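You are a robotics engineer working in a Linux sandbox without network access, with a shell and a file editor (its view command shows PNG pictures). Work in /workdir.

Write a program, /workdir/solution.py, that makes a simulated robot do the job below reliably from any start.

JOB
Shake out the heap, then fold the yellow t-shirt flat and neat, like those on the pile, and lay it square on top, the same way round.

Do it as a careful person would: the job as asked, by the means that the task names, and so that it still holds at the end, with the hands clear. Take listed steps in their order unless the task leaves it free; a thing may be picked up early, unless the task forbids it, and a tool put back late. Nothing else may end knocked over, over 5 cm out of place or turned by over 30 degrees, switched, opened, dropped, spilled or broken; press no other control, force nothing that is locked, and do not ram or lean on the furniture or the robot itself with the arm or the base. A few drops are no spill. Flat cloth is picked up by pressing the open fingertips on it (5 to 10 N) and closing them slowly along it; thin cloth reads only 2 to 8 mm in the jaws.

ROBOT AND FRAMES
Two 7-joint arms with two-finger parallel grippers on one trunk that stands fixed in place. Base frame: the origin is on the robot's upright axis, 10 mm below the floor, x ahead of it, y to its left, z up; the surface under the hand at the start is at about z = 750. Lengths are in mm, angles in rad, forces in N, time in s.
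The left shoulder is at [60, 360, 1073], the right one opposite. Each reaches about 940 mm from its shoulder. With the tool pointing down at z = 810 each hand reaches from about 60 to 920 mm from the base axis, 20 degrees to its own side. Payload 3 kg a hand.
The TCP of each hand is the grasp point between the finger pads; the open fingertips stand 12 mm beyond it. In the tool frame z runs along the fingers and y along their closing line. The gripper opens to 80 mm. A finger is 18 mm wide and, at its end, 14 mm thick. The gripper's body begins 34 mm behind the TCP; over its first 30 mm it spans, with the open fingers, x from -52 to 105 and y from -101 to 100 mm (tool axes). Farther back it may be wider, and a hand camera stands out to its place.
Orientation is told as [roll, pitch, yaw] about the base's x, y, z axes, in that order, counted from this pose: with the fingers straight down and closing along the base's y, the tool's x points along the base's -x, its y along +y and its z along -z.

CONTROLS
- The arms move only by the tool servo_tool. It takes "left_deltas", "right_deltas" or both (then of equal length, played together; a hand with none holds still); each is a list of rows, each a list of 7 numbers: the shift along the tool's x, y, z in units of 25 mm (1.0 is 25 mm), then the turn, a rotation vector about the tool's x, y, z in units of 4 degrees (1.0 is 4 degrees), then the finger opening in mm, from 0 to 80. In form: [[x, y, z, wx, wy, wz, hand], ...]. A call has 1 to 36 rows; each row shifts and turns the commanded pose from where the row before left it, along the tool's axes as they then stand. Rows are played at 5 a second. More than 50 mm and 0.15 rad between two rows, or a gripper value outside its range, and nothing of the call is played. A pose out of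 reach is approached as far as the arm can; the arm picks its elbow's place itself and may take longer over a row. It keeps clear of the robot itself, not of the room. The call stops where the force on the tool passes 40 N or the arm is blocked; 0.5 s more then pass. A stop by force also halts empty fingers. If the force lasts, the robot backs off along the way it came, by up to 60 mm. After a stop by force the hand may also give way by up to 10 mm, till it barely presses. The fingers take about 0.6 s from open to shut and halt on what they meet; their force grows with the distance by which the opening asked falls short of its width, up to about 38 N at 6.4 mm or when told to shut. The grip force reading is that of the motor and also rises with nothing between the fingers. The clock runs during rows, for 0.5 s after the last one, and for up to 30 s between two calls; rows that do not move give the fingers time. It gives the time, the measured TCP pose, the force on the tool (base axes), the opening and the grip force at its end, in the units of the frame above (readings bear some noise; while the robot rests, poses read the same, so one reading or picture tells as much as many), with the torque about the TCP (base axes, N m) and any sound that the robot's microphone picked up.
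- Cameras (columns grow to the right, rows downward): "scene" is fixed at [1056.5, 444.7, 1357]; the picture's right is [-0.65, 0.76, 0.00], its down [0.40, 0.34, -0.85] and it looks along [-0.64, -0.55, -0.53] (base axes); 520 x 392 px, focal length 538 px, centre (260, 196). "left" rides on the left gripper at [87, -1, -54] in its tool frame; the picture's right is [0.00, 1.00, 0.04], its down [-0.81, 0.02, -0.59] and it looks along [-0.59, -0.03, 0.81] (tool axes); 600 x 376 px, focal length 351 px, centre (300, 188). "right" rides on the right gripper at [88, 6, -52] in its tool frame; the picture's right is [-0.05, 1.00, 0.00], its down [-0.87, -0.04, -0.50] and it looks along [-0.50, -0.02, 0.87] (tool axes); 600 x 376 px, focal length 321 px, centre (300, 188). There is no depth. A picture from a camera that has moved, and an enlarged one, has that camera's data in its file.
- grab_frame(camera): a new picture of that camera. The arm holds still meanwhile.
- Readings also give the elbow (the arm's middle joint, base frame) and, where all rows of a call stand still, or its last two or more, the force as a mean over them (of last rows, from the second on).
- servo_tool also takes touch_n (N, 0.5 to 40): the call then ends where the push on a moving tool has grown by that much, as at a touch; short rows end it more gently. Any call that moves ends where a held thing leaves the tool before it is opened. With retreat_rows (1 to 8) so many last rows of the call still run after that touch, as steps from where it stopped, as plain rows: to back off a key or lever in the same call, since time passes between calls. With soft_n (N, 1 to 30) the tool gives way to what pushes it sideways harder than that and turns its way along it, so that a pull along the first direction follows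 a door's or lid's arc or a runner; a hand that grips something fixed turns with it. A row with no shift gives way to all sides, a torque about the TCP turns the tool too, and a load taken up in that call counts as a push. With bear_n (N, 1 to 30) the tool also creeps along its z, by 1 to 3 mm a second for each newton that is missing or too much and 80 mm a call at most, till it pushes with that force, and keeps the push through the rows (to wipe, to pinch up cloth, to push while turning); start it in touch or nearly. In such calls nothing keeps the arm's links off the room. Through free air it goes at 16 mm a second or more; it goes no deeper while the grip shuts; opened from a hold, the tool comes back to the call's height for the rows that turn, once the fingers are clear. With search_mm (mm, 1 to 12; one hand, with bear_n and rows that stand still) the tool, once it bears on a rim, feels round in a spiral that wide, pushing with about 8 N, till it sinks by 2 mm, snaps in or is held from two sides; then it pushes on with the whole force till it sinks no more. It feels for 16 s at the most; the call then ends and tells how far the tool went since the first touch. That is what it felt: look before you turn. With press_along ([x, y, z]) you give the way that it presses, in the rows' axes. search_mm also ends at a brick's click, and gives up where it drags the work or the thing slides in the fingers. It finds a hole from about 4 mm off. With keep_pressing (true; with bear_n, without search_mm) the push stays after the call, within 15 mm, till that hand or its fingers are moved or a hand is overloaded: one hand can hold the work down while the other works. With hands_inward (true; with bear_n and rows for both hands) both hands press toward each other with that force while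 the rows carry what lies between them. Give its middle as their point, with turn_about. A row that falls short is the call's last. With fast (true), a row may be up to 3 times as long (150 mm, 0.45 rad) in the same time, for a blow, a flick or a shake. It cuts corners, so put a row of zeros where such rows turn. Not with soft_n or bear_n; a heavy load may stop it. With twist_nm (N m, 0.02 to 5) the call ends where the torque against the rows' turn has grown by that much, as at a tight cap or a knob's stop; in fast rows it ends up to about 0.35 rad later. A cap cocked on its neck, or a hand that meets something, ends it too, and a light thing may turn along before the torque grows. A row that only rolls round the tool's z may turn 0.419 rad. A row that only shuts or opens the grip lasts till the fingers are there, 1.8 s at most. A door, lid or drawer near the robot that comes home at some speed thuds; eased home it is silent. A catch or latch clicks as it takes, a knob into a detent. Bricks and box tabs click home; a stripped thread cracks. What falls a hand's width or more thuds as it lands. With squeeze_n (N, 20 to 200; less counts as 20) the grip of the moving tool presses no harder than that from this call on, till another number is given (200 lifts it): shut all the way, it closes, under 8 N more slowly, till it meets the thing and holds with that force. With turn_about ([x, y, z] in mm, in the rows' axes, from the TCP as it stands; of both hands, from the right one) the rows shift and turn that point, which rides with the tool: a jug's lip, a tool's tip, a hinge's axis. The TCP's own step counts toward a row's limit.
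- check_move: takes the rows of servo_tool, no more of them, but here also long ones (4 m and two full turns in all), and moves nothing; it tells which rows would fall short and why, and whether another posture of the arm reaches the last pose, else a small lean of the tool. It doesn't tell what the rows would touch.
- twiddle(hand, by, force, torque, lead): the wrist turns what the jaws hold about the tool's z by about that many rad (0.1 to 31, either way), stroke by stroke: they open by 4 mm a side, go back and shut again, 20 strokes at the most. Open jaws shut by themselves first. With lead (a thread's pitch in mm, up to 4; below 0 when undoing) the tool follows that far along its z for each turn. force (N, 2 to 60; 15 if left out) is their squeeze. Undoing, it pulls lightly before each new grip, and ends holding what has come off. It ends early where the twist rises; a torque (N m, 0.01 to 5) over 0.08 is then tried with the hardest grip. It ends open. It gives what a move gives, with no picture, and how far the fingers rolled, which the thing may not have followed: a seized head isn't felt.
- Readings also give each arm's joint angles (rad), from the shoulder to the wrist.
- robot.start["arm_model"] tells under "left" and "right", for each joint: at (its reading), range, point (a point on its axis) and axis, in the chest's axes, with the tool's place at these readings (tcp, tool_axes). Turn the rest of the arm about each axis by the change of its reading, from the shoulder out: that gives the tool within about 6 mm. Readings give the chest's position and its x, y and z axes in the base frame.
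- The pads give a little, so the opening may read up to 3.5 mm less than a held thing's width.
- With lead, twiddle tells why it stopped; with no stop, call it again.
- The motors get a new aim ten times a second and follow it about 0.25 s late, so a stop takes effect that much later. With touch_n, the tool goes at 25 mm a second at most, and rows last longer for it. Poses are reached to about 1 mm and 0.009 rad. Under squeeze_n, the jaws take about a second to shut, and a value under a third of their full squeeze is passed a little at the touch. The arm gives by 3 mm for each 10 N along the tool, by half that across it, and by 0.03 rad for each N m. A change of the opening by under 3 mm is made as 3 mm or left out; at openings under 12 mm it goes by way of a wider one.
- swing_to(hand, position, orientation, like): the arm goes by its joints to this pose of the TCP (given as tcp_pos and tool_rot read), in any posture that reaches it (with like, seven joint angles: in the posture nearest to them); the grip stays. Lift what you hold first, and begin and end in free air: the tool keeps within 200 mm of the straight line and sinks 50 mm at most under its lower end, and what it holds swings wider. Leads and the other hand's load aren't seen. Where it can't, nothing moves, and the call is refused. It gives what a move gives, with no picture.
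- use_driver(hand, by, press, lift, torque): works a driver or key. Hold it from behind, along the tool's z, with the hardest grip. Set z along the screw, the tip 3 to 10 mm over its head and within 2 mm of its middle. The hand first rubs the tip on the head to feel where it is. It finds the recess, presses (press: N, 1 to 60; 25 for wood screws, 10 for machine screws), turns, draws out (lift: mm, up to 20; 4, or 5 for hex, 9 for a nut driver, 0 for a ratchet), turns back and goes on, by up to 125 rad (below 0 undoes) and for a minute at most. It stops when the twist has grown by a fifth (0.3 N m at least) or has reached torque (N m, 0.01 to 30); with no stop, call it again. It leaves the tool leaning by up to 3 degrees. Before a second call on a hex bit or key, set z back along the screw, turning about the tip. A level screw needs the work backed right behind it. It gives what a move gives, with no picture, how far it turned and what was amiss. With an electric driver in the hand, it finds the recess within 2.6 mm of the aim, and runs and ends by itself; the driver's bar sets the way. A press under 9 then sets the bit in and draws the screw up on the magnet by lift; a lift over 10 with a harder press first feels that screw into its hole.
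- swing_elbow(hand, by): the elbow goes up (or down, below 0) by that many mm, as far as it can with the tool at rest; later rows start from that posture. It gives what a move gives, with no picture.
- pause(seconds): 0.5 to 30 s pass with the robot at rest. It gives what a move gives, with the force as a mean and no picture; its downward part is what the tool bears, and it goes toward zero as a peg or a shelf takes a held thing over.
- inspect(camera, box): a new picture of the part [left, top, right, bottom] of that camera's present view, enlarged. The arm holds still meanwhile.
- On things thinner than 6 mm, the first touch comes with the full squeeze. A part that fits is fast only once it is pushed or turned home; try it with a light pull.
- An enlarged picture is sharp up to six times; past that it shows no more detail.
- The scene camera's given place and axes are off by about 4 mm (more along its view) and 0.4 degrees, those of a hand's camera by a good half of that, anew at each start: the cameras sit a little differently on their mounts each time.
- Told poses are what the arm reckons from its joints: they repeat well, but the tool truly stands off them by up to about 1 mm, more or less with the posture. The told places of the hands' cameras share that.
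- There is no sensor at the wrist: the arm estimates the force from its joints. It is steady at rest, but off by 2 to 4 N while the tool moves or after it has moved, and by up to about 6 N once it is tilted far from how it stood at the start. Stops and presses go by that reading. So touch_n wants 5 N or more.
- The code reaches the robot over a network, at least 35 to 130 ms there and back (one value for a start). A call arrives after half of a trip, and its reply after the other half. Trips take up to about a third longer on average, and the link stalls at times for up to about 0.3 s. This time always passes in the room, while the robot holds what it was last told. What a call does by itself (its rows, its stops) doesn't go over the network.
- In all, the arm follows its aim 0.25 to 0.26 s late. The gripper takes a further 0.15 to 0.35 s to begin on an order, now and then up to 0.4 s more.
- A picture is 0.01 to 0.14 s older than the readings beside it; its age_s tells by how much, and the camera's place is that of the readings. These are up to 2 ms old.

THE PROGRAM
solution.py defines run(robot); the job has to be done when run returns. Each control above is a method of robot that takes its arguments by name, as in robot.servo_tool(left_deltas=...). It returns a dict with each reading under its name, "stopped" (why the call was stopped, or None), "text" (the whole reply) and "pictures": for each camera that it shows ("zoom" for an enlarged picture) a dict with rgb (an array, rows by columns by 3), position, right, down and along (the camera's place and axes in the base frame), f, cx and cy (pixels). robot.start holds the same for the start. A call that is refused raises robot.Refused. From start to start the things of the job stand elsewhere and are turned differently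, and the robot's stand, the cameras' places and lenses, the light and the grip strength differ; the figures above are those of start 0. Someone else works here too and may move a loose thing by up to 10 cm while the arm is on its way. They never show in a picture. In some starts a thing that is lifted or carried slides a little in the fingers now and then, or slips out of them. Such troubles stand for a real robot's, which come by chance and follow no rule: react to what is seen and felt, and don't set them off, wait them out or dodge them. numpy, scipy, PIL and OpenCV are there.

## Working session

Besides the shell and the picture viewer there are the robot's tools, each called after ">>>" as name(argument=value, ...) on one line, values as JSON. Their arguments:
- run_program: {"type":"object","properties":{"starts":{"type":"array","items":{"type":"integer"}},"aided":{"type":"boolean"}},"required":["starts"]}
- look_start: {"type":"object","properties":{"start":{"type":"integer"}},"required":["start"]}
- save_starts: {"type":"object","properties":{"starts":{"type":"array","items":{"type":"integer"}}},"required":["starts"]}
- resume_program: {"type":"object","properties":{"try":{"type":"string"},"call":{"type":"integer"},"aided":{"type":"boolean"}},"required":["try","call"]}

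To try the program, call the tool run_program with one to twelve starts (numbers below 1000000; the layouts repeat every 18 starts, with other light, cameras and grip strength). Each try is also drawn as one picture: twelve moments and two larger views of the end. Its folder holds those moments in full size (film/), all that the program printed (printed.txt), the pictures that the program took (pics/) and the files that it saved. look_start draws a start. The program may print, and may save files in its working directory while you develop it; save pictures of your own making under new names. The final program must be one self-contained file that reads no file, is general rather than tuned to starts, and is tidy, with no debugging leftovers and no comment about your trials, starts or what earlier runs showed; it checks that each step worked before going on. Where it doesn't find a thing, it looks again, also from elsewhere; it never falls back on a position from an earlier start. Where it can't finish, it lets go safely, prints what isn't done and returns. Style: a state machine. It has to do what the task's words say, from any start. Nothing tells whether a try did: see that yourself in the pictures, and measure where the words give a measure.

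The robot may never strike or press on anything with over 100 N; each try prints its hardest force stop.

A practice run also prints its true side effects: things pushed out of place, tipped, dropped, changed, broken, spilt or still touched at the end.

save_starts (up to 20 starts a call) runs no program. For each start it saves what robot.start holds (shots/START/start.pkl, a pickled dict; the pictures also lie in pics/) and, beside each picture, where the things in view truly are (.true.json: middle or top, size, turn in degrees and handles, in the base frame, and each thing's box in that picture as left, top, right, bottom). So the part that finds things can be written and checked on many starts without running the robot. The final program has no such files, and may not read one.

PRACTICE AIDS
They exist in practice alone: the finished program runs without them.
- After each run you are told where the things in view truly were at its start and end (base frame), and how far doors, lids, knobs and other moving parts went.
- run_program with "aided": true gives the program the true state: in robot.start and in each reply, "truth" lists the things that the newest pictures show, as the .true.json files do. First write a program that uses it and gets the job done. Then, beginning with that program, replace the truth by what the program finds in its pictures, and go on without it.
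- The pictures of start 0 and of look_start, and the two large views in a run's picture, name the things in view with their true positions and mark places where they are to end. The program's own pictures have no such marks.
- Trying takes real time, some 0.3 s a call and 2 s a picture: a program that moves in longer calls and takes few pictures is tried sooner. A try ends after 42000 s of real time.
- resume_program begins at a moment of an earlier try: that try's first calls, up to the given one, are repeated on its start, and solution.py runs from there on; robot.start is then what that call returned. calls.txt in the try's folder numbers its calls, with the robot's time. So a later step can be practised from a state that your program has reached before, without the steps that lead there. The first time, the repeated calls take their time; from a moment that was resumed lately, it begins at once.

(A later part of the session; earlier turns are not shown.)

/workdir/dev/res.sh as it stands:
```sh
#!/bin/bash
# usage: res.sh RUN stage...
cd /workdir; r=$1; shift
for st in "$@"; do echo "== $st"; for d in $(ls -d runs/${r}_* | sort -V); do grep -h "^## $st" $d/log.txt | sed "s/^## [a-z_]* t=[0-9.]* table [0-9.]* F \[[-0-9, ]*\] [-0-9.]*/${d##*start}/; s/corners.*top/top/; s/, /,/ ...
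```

```bash
cd /workdir && dev/res.sh 014 shake smooth fold_half check; grep -H -E "(fold_half|stack).*pinch/press" runs/014_*/log.txt | sed 's/ q[-0-9.,]*//g; s/runs.014_start//; s/.log.txt//; s/\[[-0-9, ]*\]//g; s/.take.pinch.press//' | cut -c1-120; S="4 101 137 8 5 119 2 6 7 15" W=2000 python3 dev/tops.py 014 240 fold_half:left 'stack!:right' check:left
```

```text
== shake
1 offplace 15,-11 -1.6 | neck -2,-2,0 own 324,-135,0 324,131,3 71,199,4 62,-202,9 top 20
2 offplace 0,15 2.2 | neck -2,2,1 own 336,-130,1 332,135,5 74,200,7 71,-201,8 top 13
3 offplace 20,7 2.4 | neck -2,3,1 own 322,-130,1 316,134,7 79,186,1 76,-194,3 top 21
4 offplace 43,-17 -1.8 | neck 35,3,7 own 290,-130,1 287,127,10 43,197,4 51,-179,1 top 41
5 offplace 12,16 3.7 | neck 3,1,2 own 326,-131,2 323,131,8 81,193,2 66,-199,12 top 25
6 offplace 10,12 2.3 | neck -2,0,4 own 326,-134,3 325,130,6 70,198,7 67,-202,13 top 24
7 offplace 18,10 1.5 | neck -4,0,2 own 322,-135,2 320,131,7 73,193,1 68,-202,5 top 21
8 offplace 15,-11 -0.9 | neck -4,2,1 own 326,-128,1 311,123,11 66,202,3 84,-177,0 top 19
15 offplace 12,14 2.3 | neck 0,-1,4 own 326,-135,4 325,132,6 63,200,8 69,-204,8 top 24
101 offplace 52,1 0.5 | neck 46,12,6 own 279,-128,2 281,131,8 44,192,1 23,-191,4 top 32
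119 offplace 49,-15 -2.8 | neck 44,2,8 own 284,-131,2 283,130,11 35,200,7 35,-189,1 top 41
137 offplace 46,-15 -2.4 | neck 48,1,6 own 287,-127,2 283,130,11 37,195,6 26,-198,7 top 40
== smooth
4 offplace 7,-19 -1.8 | neck -4,1,1 own 325,-130,1 321,128,10 78,197,3 86,-178,1 top 20
101 offplace 3,8 1.9 | neck -1,5,2 own 331,-127,2 327,132,8 89,187,1 76,-197,4 top 18
119 offplace 1,-17 -2.7 | neck -3,4,2 own 333,-131,2 331,130,11 80,201,6 84,-189,1 top 18
137 offplace 0,-19 -2.7 | neck -2,1,2 own 331,-127,2 329,130,11 82,199,5 69,-197,6 top 19
== fold_half
1 rect 157,-1 -0.2 size 335,157 over 4 | neck 9,-7,47 own 297,-32,11 291,25,12 42,-35,25 43,26,35 top 61
2 rect 0,0 0.0 size 171,163 over 6 | neck -79,6,20 own -56,-29,14 -53,33,9 -19,-33,15 56,-33,5 top 53
3 rect 158,0 0.2 size 335,160 over 2 | neck -8,5,3 own 301,-34,12 298,31,17 55,-6,6 51,17,32 top 32
4 rect 0,0 0.0 size 174,145 over 9 | neck -73,-21,4 own -42,-15,8 -30,32,11 -20,-27,15 -28,-21,9 top 47
5 rect 0,0 0.0 size 158,164 over 4 | neck -74,8,19 own -65,-30,14 -58,31,10 -27,-17,18 -17,-28,8 top 47
6 rect 0,0 0.0 size 170,154 over 6 | neck -80,2,15 own -58,-35,13 -58,35,10 -17,-45,15 -23,28,13 top 41
7 rect 0,0 0.0 size 174,166 over 3 | neck -78,-4,-11 own -44,-23,9 -42,37,10 -35,-25,14 -36,15,7 top 29
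8 rect 0,0 0.0 size 178,147 over 5 | neck -88,6,1 own -42,-18,7 -34,31,11 -18,-30,12 -29,27,10 top 33
15 rect 0,0 0.0 size 179,173 over 3 | neck -82,6,16 own -43,-25,12 -43,37,10 -33,-18,18 -9,-23,8 top 46
101 rect 0,0 0.0 size 162,144 over 3 | neck -78,1,18 own -64,-26,19 -61,22,10 -11,-12,18 -28,-20,7 top 40
119 rect 0,0 0.0 size 175,152 over 2 | neck -81,0,4 own -53,-30,9 -47,28,9 -13,-35,13 -21,31,11 top 37
137 rect 0,0 0.0 size 178,138 over 4 | neck -84,3,2 own -41,-17,8 -42,28,13 -18,-37,14 -40,-16,10 top 34
== check
2 rect 1,12 -7.8 size 182,167 over 3 | neck -71,29,56 own -68,-29,63 -52,59,55 -24,-13,68 48,-30,55 top 89
4 rect 4,7 -4.2 size 183,154 over 7 | neck -79,1,48 own -19,-4,47 -9,39,58 -35,-19,63 -21,-11,54 top 84
5 rect 1,-5 4.8 size 177,167 over 5 | neck -76,-9,53 own -61,-30,58 -61,53,54 -39,-17,68 -8,-34,55 top 88
6 rect 12,-2 -0.9 size 172,152 over 2 | neck -64,1,58 own -62,-39,63 -37,25,62 -11,-43,68 -6,27,62 top 87
7 rect -16,-7 1.3 size 170,181 over 16 | neck -109,13,66 own -24,-26,47 -43,24,48 -102,37,37 -70,-107,7 top 87
8 rect 1,2 -1.4 size 186,151 over 9 | neck -88,10,48 own -33,-32,52 -21,38,54 -42,-27,54 -42,17,47 top 83
15 rect 4,-27 -15.8 size 206,159 over 25 | neck -83,1,48 own 79,-148,14 17,-133,14 -52,-24,56 36,-46,54 top 86
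101 rect -20,-6 -11.7 size 141,166 over 28 | neck -78,10,66 own -76,-30,48 -69,41,58 -31,-14,79 -73,-83,46 top 98
119 rect -7,-1 -0.6 size 172,153 over 3 | neck -74,1,56 own -66,-29,62 -61,36,62 -28,-40,60 -32,34,62 top 81
137 rect 6,-26 -4.7 size 216,139 over 44 | neck -58,12,50 own 141,-105,13 100,-112,19 -29,-42,58 46,-54,46 top 92
1: fold_half  t=89.7 r56 | l  Fz8 o4.8 g23 | r  Fz7 o4.2 g23 NOTE the right forearm leant on something, up to 7 N
101: fold_half  t=97.2 r109 | l  Fz7 o3.7 g37 | r  Fz7 o3.7 g12 
101: stack/pinch/press  t=118.3 r68 | l  Fz10 o4.3 g37 
119: fold_half  t=99.2 r97 | l  Fz6 o4.8 g8 | r  Fz8 o3.4 g25 
119: stack/pinch/press  t=129.3 r140 | l  Fz9 o6.7 g14 
137: fold_half  t=93.2 r47 | l  Fz8 o3.6 g39 | r  Fz7 o4.4 g39 
137: stack/pinch/press  t=118.7 r80 | l  Fz10 o3.7 g39 
15: fold_half  t=87.3 r111 | l  Fz8 o3.9 g23 | r  Fz9 o3.9 g7 
15: stack/pinch/press  t=113.6 r142 | l  Fz9 o5.9 g4 
2: fold_half  t=92.2 r111 | l  Fz8 o3.5 g45 | r  Fz8 o2.6 g6 
2: stack/pinch/press  t=119.1 r70 | l  Fz9 o4.5 g44 
3: fold_half  t=85.0 r39 | l  Fz2 o9.5 g2 | r  Fz5 o10.1 g1 NOTE stopped in row 6 (left hand): the held thing left the t
4: fold_half  t=104.8 r74 | l  Fz7 o4.1 g40 | r  Fz8 o4.1 g40 
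4: stack/pinch/press  t=128.5 r71 | l  Fz9 o4.3 g40 
5: fold_half  t=95.2 r98 | l  Fz8 o3.8 g43 | r  Fz6 o3.4 g30 
5: stack/pinch/press  t=119.3 r80 | l  Fz8 o4.1 g42 
6: fold_half  t=88.7 r59 | l  Fz8 o4.1 g25 | r  Fz7 o3.2 g25 
6: stack/pinch/press  t=122.6 r162 | l  Fz9 o7.7 g6 
7: fold_half  t=88.2 r47 | l  Fz8 o4.6 g29 | r  Fz8 o4.2 g29 
7: stack/pinch/press  t=114.9 r58 | l  Fz10 o5.0 g29 
8: fold_half  t=86.8 r49 | l  Fz8 o4.4 g39 | r  Fz9 o4.1 g39 
8: stack/pinch/press  t=111.7 r76 | l  Fz9 o4.1 g39 
```

View /workdir/pics/sheet.png

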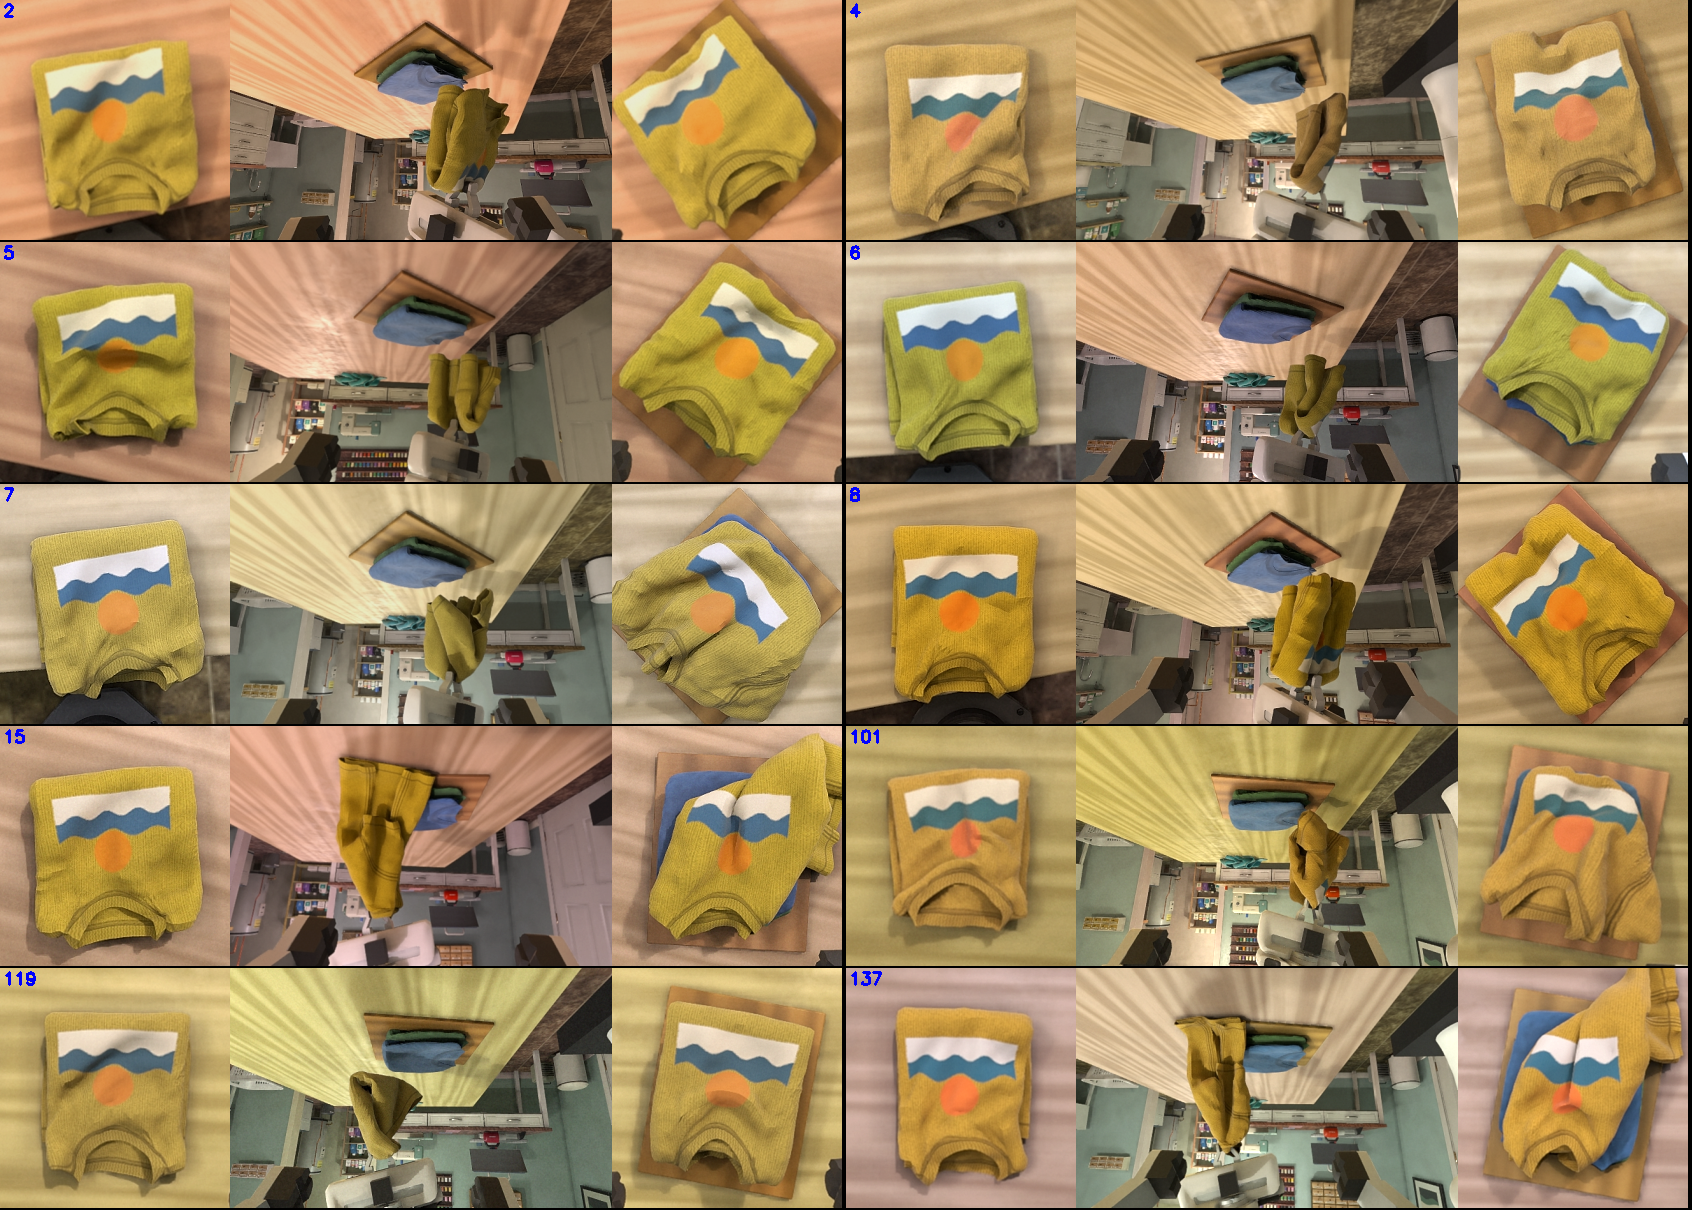

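```bash
cd /workdir && grep -h -E "fold_half/|## fold_right" runs/014_start1/log.txt runs/013_start1/log.txt runs/014_start2/log.txt| cut -c1-420; grep -H NOTE runs/014_*/log.txt | grep -v -E "every row|feel_down" | sed 's/|.*NOTE/ /' | cut -c1-230; ls runs/014_start1/film
```

```text
## fold_right t=79.6 table 734.7 F [770, -6] 172.8 edges [[-74, 78], [-78, 78], [-78, 78], [-78, 77], [-75, 71]] | neck [-4, -5, 0] own [[317, -33, 10], [312, 24, 13], [59, -35, 11], [54, 26, 19]] corners [[-1, -64, 13], [3, 71, 8], [322, 68, 2], [320, -77, 2]] top 42 open 0.54
[47] fold_half/take/enter  t=83.0 r2 | l [769, 52, 808] Fz-1 o43.8 g0 q0.4,1.1,-0.1,1.1,0.5,1.0,-1.6 | r [756, -63, 809] Fz-1 o43.6 g0 q0.6,1.0,-0.3,1.3,0.8,0.9,-1.6 
[48] fold_half/take/pinch  t=85.3 r17 | l [769, 49, 754] Fz-0 o43.8 g0 q0.4,1.2,-0.0,1.0,0.5,1.0,-1.6 | r [755, -63, 754] Fz0 o43.6 g0 q0.6,1.1,-0.3,1.3,0.9,0.9,-1.6 
[49] fold_half/take/pinch/press  t=89.7 r56 | l [770, 47, 752] Fz8 o4.8 g23 q0.4,1.2,-0.0,1.0,0.5,1.0,-1.6 | r [756, -61, 751] Fz7 o4.2 g23 q0.6,1.1,-0.3,1.2,0.9,0.9,-1.6 NOTE the right forearm leant on something, up to 7 N
[50] fold_half/carry  t=90.8 r16 | l [762, 52, 790] Fz3 o4.7 g23 q0.3,1.0,0.0,1.2,0.4,0.8,-1.6 | r [747, -61, 791] Fz5 o4.0 g23 q0.6,1.0,-0.3,1.4,0.9,0.8,-1.6 NOTE the left forearm leant on something, up to 8 N stops so far: 1 stopped in row 3 (left hand): the arm was blocked (arm near the other arm); the commanded pose is now the measured one
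## fold_right t=83.0 table 734.5 F [781, -15] 174.7 edges [[-76, 75], [-76, 77], [-77, 78], [-79, 79], [-80, 77]] | neck [-4, -7, 0] own [[314, -38, 14], [313, 26, 14], [52, -39, 12], [62, 25, 24]] corners [[-2, -67, 12], [0, 67, 10], [318, 73, 12], [318, -84, 4]] top 44 open 0.53
[47] fold_half/take/enter  t=86.3 r2 | l [780, 42, 809] Fz-0 o44.0 g0 q0.4,1.1,-0.1,1.0,0.6,1.0,-1.6 | r [767, -71, 808] Fz0 o44.0 g0 q0.6,1.0,-0.4,1.2,0.9,1.0,-1.6 
[48] fold_half/take/pinch  t=87.7 r7 | l [779, 42, 753] Fz1 o44.0 g0 q0.4,1.2,-0.1,0.9,0.6,1.0,-1.6 | r [767, -72, 752] Fz1 o44.0 g0 q0.5,1.1,-0.3,1.2,0.9,0.9,-1.6 
[49] fold_half/take/pinch/press  t=94.0 r71 | l [779, 40, 752] Fz8 o5.8 g15 q0.4,1.3,-0.1,0.9,0.6,1.0,-1.6 | r [768, -68, 751] Fz8 o4.1 g23 q0.5,1.1,-0.3,1.2,0.9,0.9,-1.6 
[50] fold_half/take/pinch  t=94.8 r16 | l [778, 40, 753] Fz5 o5.7 g15 q0.4,1.2,-0.1,0.9,0.6,1.0,-1.6 | r [768, -69, 751] Fz6 o4.1 g23 q0.5,1.1,-0.3,1.2,0.9,0.9,-1.6 
[51] fold_half/take/pinch  t=95.6 r10 | l [778, 41, 753] Fz3 o5.6 g15 q0.4,1.2,-0.1,0.9,0.6,1.0,-1.6 | r [768, -70, 751] Fz4 o4.0 g22 q0.5,1.1,-0.3,1.2,0.9,0.9,-1.6 
[52] fold_half/carry  t=99.4 r45 | l [531, 67, 774] Fz1 o5.3 g14 q-0.1,0.6,0.5,2.2,-0.0,0.2,-1.3 | r [520, -50, 774] Fz-1 o4.0 g23 q0.8,0.6,-0.1,2.2,1.1,0.3,-1.8 
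[53] fold_half/view grab_frame t=None r2 
[54] fold_half/stroke_off  t=105.7 r43 | l [486, 72, 829] Fz0 o36.3 g0 q-0.2,0.4,0.7,2.4,0.1,0.3,-1.3 | r [475, -46, 828] Fz2 o36.0 g0 q0.9,0.3,-0.2,2.4,1.0,0.3,-1.7 
[55] fold_half/see_packet/survey/part  t=107.6 r8 | l [486, 222, 906] Fz1 o36.3 g0 q-0.9,-0.0,1.1,2.6,0.6,0.6,-1.9 | r [476, -219, 904] Fz-0 o36.0 g0 q0.7,-0.0,-0.4,2.6,0.6,0.5,-1.7 
[56] fold_half/see_packet/survey/unwind swing_to t=110.9 r2 | l [520, 330, 1050] Fz-0 o36.3 g0 q0.1,-0.2,-0.0,2.4,-0.0,1.0,-1.5 
[57] fold_half/see_packet/survey  t=113.5 r1 | l [496, 122, 1098] Fz0 o80.0 g0 q0.5,-0.4,0.0,2.7,-0.1,0.2,-2.5 | r [489, -99, 1112] Fz1 o80.0 g0 q0.7,-0.4,-0.2,2.5,-0.2,0.5,-2.3 
[58] fold_half/see_packet/survey/view grab_frame t=None r1 
[59] fold_half/see_packet/survey/view grab_frame t=None r0 
## fold_right t=78.9 table 748.1 F [798, 26] 184.8 edges [[-80, 77], [-79, 79], [-79, 79], [-79, 79], [-78, 79]] | neck [-4, 3, 1] own [[327, -36, 18], [324, 32, 18], [64, -36, 7], [63, 25, 17]] corners [[2, 79, 9], [330, 79, 7], [333, -74, 2], [6, -76, 5]] top 27 open 0.56
[47] fold_half/take/enter  t=82.4 r2 | l [785, 80, 822] Fz1 o44.0 g0 q0.5,1.1,-0.4,1.1,0.8,1.0,-1.6 | r [794, -33, 822] Fz-2 o43.8 g0 q0.5,1.2,-0.3,0.8,0.7,1.2,-1.6 
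[48] fold_half/take/pinch  t=83.7 r8 | l [784, 82, 767] Fz1 o44.0 g0 q0.5,1.2,-0.3,1.1,0.8,1.0,-1.6 | r [795, -33, 767] Fz-0 o43.8 g0 q0.5,1.4,-0.3,0.7,0.7,1.1,-1.6 
[49] fold_half/take/pinch/press  t=92.2 r111 | l [785, 78, 766] Fz8 o3.5 g45 q0.5,1.2,-0.3,1.1,0.8,1.0,-1.6 | r [796, -30, 766] Fz8 o2.6 g6 q0.4,1.4,-0.3,0.6,0.7,1.2,-1.5 
[50] fold_half/carry  t=95.9 r49 | l [510, 61, 787] Fz1 o3.4 g45 q0.1,0.5,0.5,2.3,0.3,0.1,-1.3 | r [520, -56, 786] Fz0 o2.2 g5 q0.8,0.5,-0.2,2.2,1.0,0.5,-1.9 
[51] fold_half/view grab_frame t=None r1 
[52] fold_half/stroke_off  t=102.9 r106 | l [466, 57, 841] Fz0 o36.5 g0 q0.0,0.3,0.6,2.5,0.3,0.2,-1.2 | r [476, -59, 841] Fz-0 o36.3 g0 q0.9,0.3,-0.2,2.4,0.9,0.4,-1.8 
[53] fold_half/see_packet/part  t=104.2 r4 | l [467, 220, 918] Fz1 o36.5 g0 q-0.4,-0.1,0.7,2.7,0.7,0.6,-1.8 | r [476, -220, 918] Fz-0 o36.3 g0 q0.7,-0.1,-0.4,2.6,0.5,0.6,-1.8 
[54] fold_half/see_packet  t=105.4 r1 | r [480, -380, 1029] Fz0 o36.3 g0 q0.4,-0.4,-0.4,2.5,-0.2,0.9,-1.5 
[55] fold_half/see_packet/close_up  t=108.1 r2 | l [500, 6, 999] Fz-0 o79.8 g0 q-1.0,-0.2,1.6,2.4,-0.6,0.3,-1.9 
[56] fold_half/see_packet/close_up/view grab_frame t=None r1 
runs/014_start1/log.txt:[49] fold_half/take/pinch/press  t=89.7 r56   the right forearm leant on something, up to 7 N
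runs/014_start1/log.txt:[50] fold_half/carry  t=90.8 r16   the left forearm leant on something, up to 8 N stops so far: 1 stopped in row 3 (left hand): the arm was blocked (arm near the other arm); the commanded pose is now the me
runs/014_start3/log.txt:[49] fold_half/take/pinch/press  t=85.0 r39   stopped in row 6 (left hand): the held thing left the tool; the commanded pose is now the measured one
00_0s.png
01_6s.png
02_18s.png
03_24s.png
04_31s.png
05_44s.png
06_51s.png
07_65s.png
08_72s.png
09_77s.png
10_90s.png
11_91s.png
```

View /workdir/runs/014_start1/film.png

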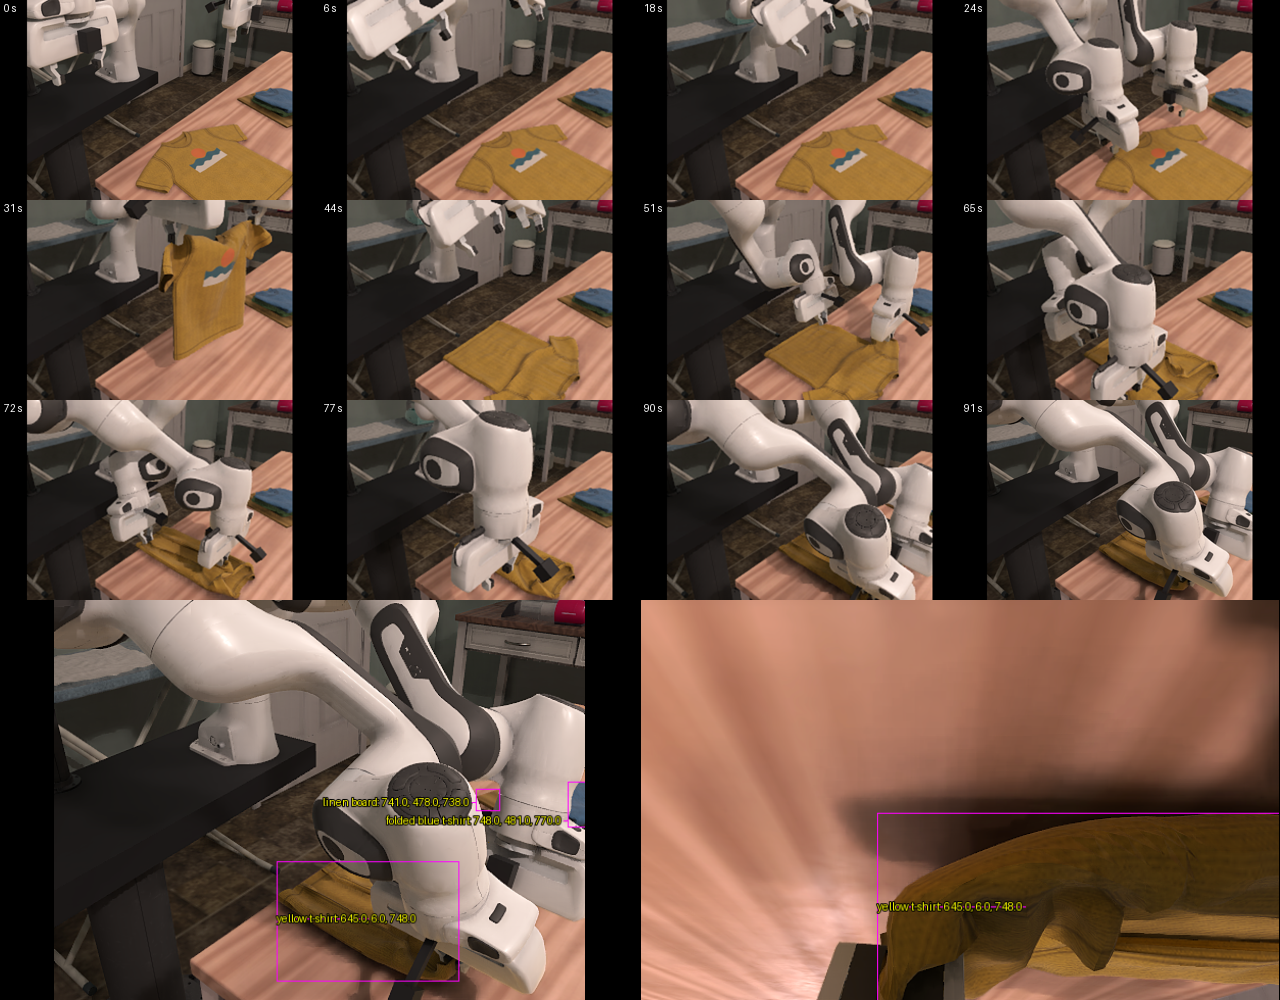

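```bash
cd /workdir && dev/res.sh 012 shake; dev/res.sh 013 shake; grep -n -A14 "def shake" runs/012_start1/solution.py | tail -4; grep -n -B8 -A2 "stroke_off({hand: -place" runs/012_start1/solution.py; head -1 -q runs/012_*/log.txt | cut -c1-100;  W=2000 python3 dev/tops.py 014 270 shake:left fold_right:left
```

```text
== shake
1 offplace 4,-16 -2.6 | neck -2,0,0 own 330,-135,0 332,130,3 70,198,10 69,-202,6 top 17
2 offplace -2,19 3.6 | neck 0,4,1 own 338,-130,1 332,134,8 72,202,7 72,-198,10 top 14
3 offplace 34,8 2.6 | neck 57,13,6 own 301,-130,1 296,129,11 59,194,2 41,-192,4 top 39
4 offplace 31,-16 -1.1 | neck 53,-2,11 own 302,-133,1 300,124,3 51,194,5 61,-166,1 top 42
5 offplace 11,14 3.3 | neck 7,3,2 own 328,-130,2 325,133,7 85,190,1 68,-199,12 top 25
6 offplace 6,7 2.1 | neck -1,0,6 own 331,-134,3 329,132,7 74,199,14 65,-205,10 top 20
7 offplace 6,16 2.1 | neck -1,3,2 own 330,-136,2 329,130,6 67,198,10 65,-198,9 top 19
8 offplace 32,-12 -1.9 | neck 60,7,6 own 302,-125,1 293,131,11 49,203,6 46,-192,12 top 40
15 offplace 6,17 2.8 | neck 3,-1,4 own 330,-134,3 328,133,6 70,200,9 68,-203,11 top 23
101 offplace 33,10 1.7 | neck 66,17,6 own 299,-131,2 296,130,9 53,198,6 35,-190,7 top 32
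119 offplace 5,-12 -1.5 | neck 0,1,2 own 331,-132,2 329,131,6 70,200,10 65,-202,8 top 18
137 offplace 2,-12 -0.9 | neck -1,0,2 own 331,-129,2 327,132,11 74,200,7 76,-199,7 top 17
== shake
1 offplace 16,-14 -2.3 | neck -1,-3,0 own 323,-135,0 323,130,2 58,200,8 76,-193,0 top 22
2 offplace 2,13 2.4 | neck -1,1,5 own 335,-130,1 333,135,3 72,201,8 75,-202,10 top 15
3 offplace 52,2 1.0 | neck 36,17,7 own 285,-119,1 287,130,3 48,195,1 34,-189,2 top 40
3 offplace 52,3 0.8 | neck 61,7,3 own 246,-120,2 245,131,6 6,201,3 12,-195,1 top 23
4 offplace 51,-13 -1.2 | neck 38,-3,7 own 283,-133,1 281,128,11 42,195,4 42,-184,1 top 41
4 offplace 51,-2 0.5 | neck 68,4,6 own 236,-133,1 238,128,2 9,203,7 14,-199,2 top 26
5 offplace 12,16 3.6 | neck 3,1,2 own 326,-130,2 325,131,2 60,202,8 69,-199,12 top 25
6 offplace 3,13 2.0 | neck -3,1,5 own 332,-135,3 331,131,5 75,198,7 70,-202,9 top 19
7 offplace 18,12 2.5 | neck -5,0,2 own 323,-136,2 321,131,4 72,191,1 66,-202,6 top 21
8 offplace 12,-13 -1.0 | neck -4,4,2 own 327,-125,2 311,134,11 74,202,3 73,-196,7 top 22
15 offplace 10,13 2.2 | neck 0,-1,5 own 328,-134,3 327,132,4 62,200,10 69,-204,8 top 23
101 offplace 51,6 0.7 | neck 42,9,6 own 284,-131,2 283,131,2 37,198,4 27,-194,6 top 40
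101 offplace 48,-1 -0.6 | neck 76,4,2 own 247,-133,2 247,132,4 15,205,6 9,-196,0 top 24
119 offplace 7,-12 -0.6 | neck -2,-1,2 own 329,-130,2 328,132,7 75,197,6 79,-196,5 top 19
137 offplace 32,-14 -1.5 | neck 39,5,20 own 297,-130,2 296,130,10 46,202,7 33,-199,10 top 47
137 offplace 43,-2 -1.2 | neck 61,4,5 own 259,-130,2 258,131,9 9,202,1 9,-200,3 top 25
621-        tw = rad(K["twist"])
622-        self.take({hand: pose(shirt.at(s - width / 2 * np.cos(tw), side * (t + width / 2 * np.sin(tw))), 0,
623-                              shirt.yaw - side * np.pi / 2 - side * tw)
624-                   for hand, side in SIDE.items()}, width)
622-        self.take({hand: pose(shirt.at(s - width / 2 * np.cos(tw), side * (t + width / 2 * np.sin(tw))), 0,
623-                              shirt.yaw - side * np.pi / 2 - side * tw)
624-                   for hand, side in SIDE.items()}, width)
625-        hang = HEM_CORNER[0] * self.size[0] - s
626-        self.arms.carry(route(shirt, (70, hang + 105)), 45.0)
627-        self.arms.carry(route(shirt, *[(70, hang + z) for z in (165, 95, 165, 95, 95)]), 100.0)
628-        self.arms.carry(route(place, (hang + 66, hang + 66), (hang + 54, hang + 44), (hang + 41, hang + 21),
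629-                              (60, 60), (30, 41), (0, 22)))
630:        self.arms.stroke_off({hand: -place.down for hand in HANDS}, 24, ((20, 1), (40, 2), (48, 8), (52, 50)))
631-        if self.see_shirt(place, OUTLINE) > 35:
632-            raise Trouble("the shirt does not lie spread out")
## variant {'stop': 'stack'} {'side_open': 44, 'side_path': ((6, 12), (14, 50))}
## variant {'stop': 'stack'} {'half_open': 70, 'half_path': ((0, 20), (0, 55)), 'half_end': 46}
## variant {'stop': 'stack'} {'half_open': 36, 'half_path': ((15, 10), (35, 16), (45, 55))}
## variant {'stop': 'stack'} {}
## variant {'stop': 'stack'} {'side_open': 44, 'side_path': ((6, 12), (14, 50))}
## variant {'stop': 'stack'} {}
## variant {'stop': 'stack'} {}
## variant {'stop': 'stack'} {'half_open': 36, 'half_path': ((15, 10), (35, 16), (45, 55))}
## variant {'stop': 'stack'} {'half_open': 36, 'half_path': ((15, 10), (35, 16), (45, 55)), 'side_op
## variant {'stop': 'stack'} {'half_open': 36, 'half_path': ((15, 10), (35, 16), (45, 55))}
## variant {'stop': 'stack'} {'half_open': 70, 'half_path': ((0, 20), (0, 55)), 'half_end': 46, 'sid
## variant {'stop': 'stack'} {'half_open': 70, 'half_path': ((0, 20), (0, 55)), 'half_end': 46, 'sid
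```

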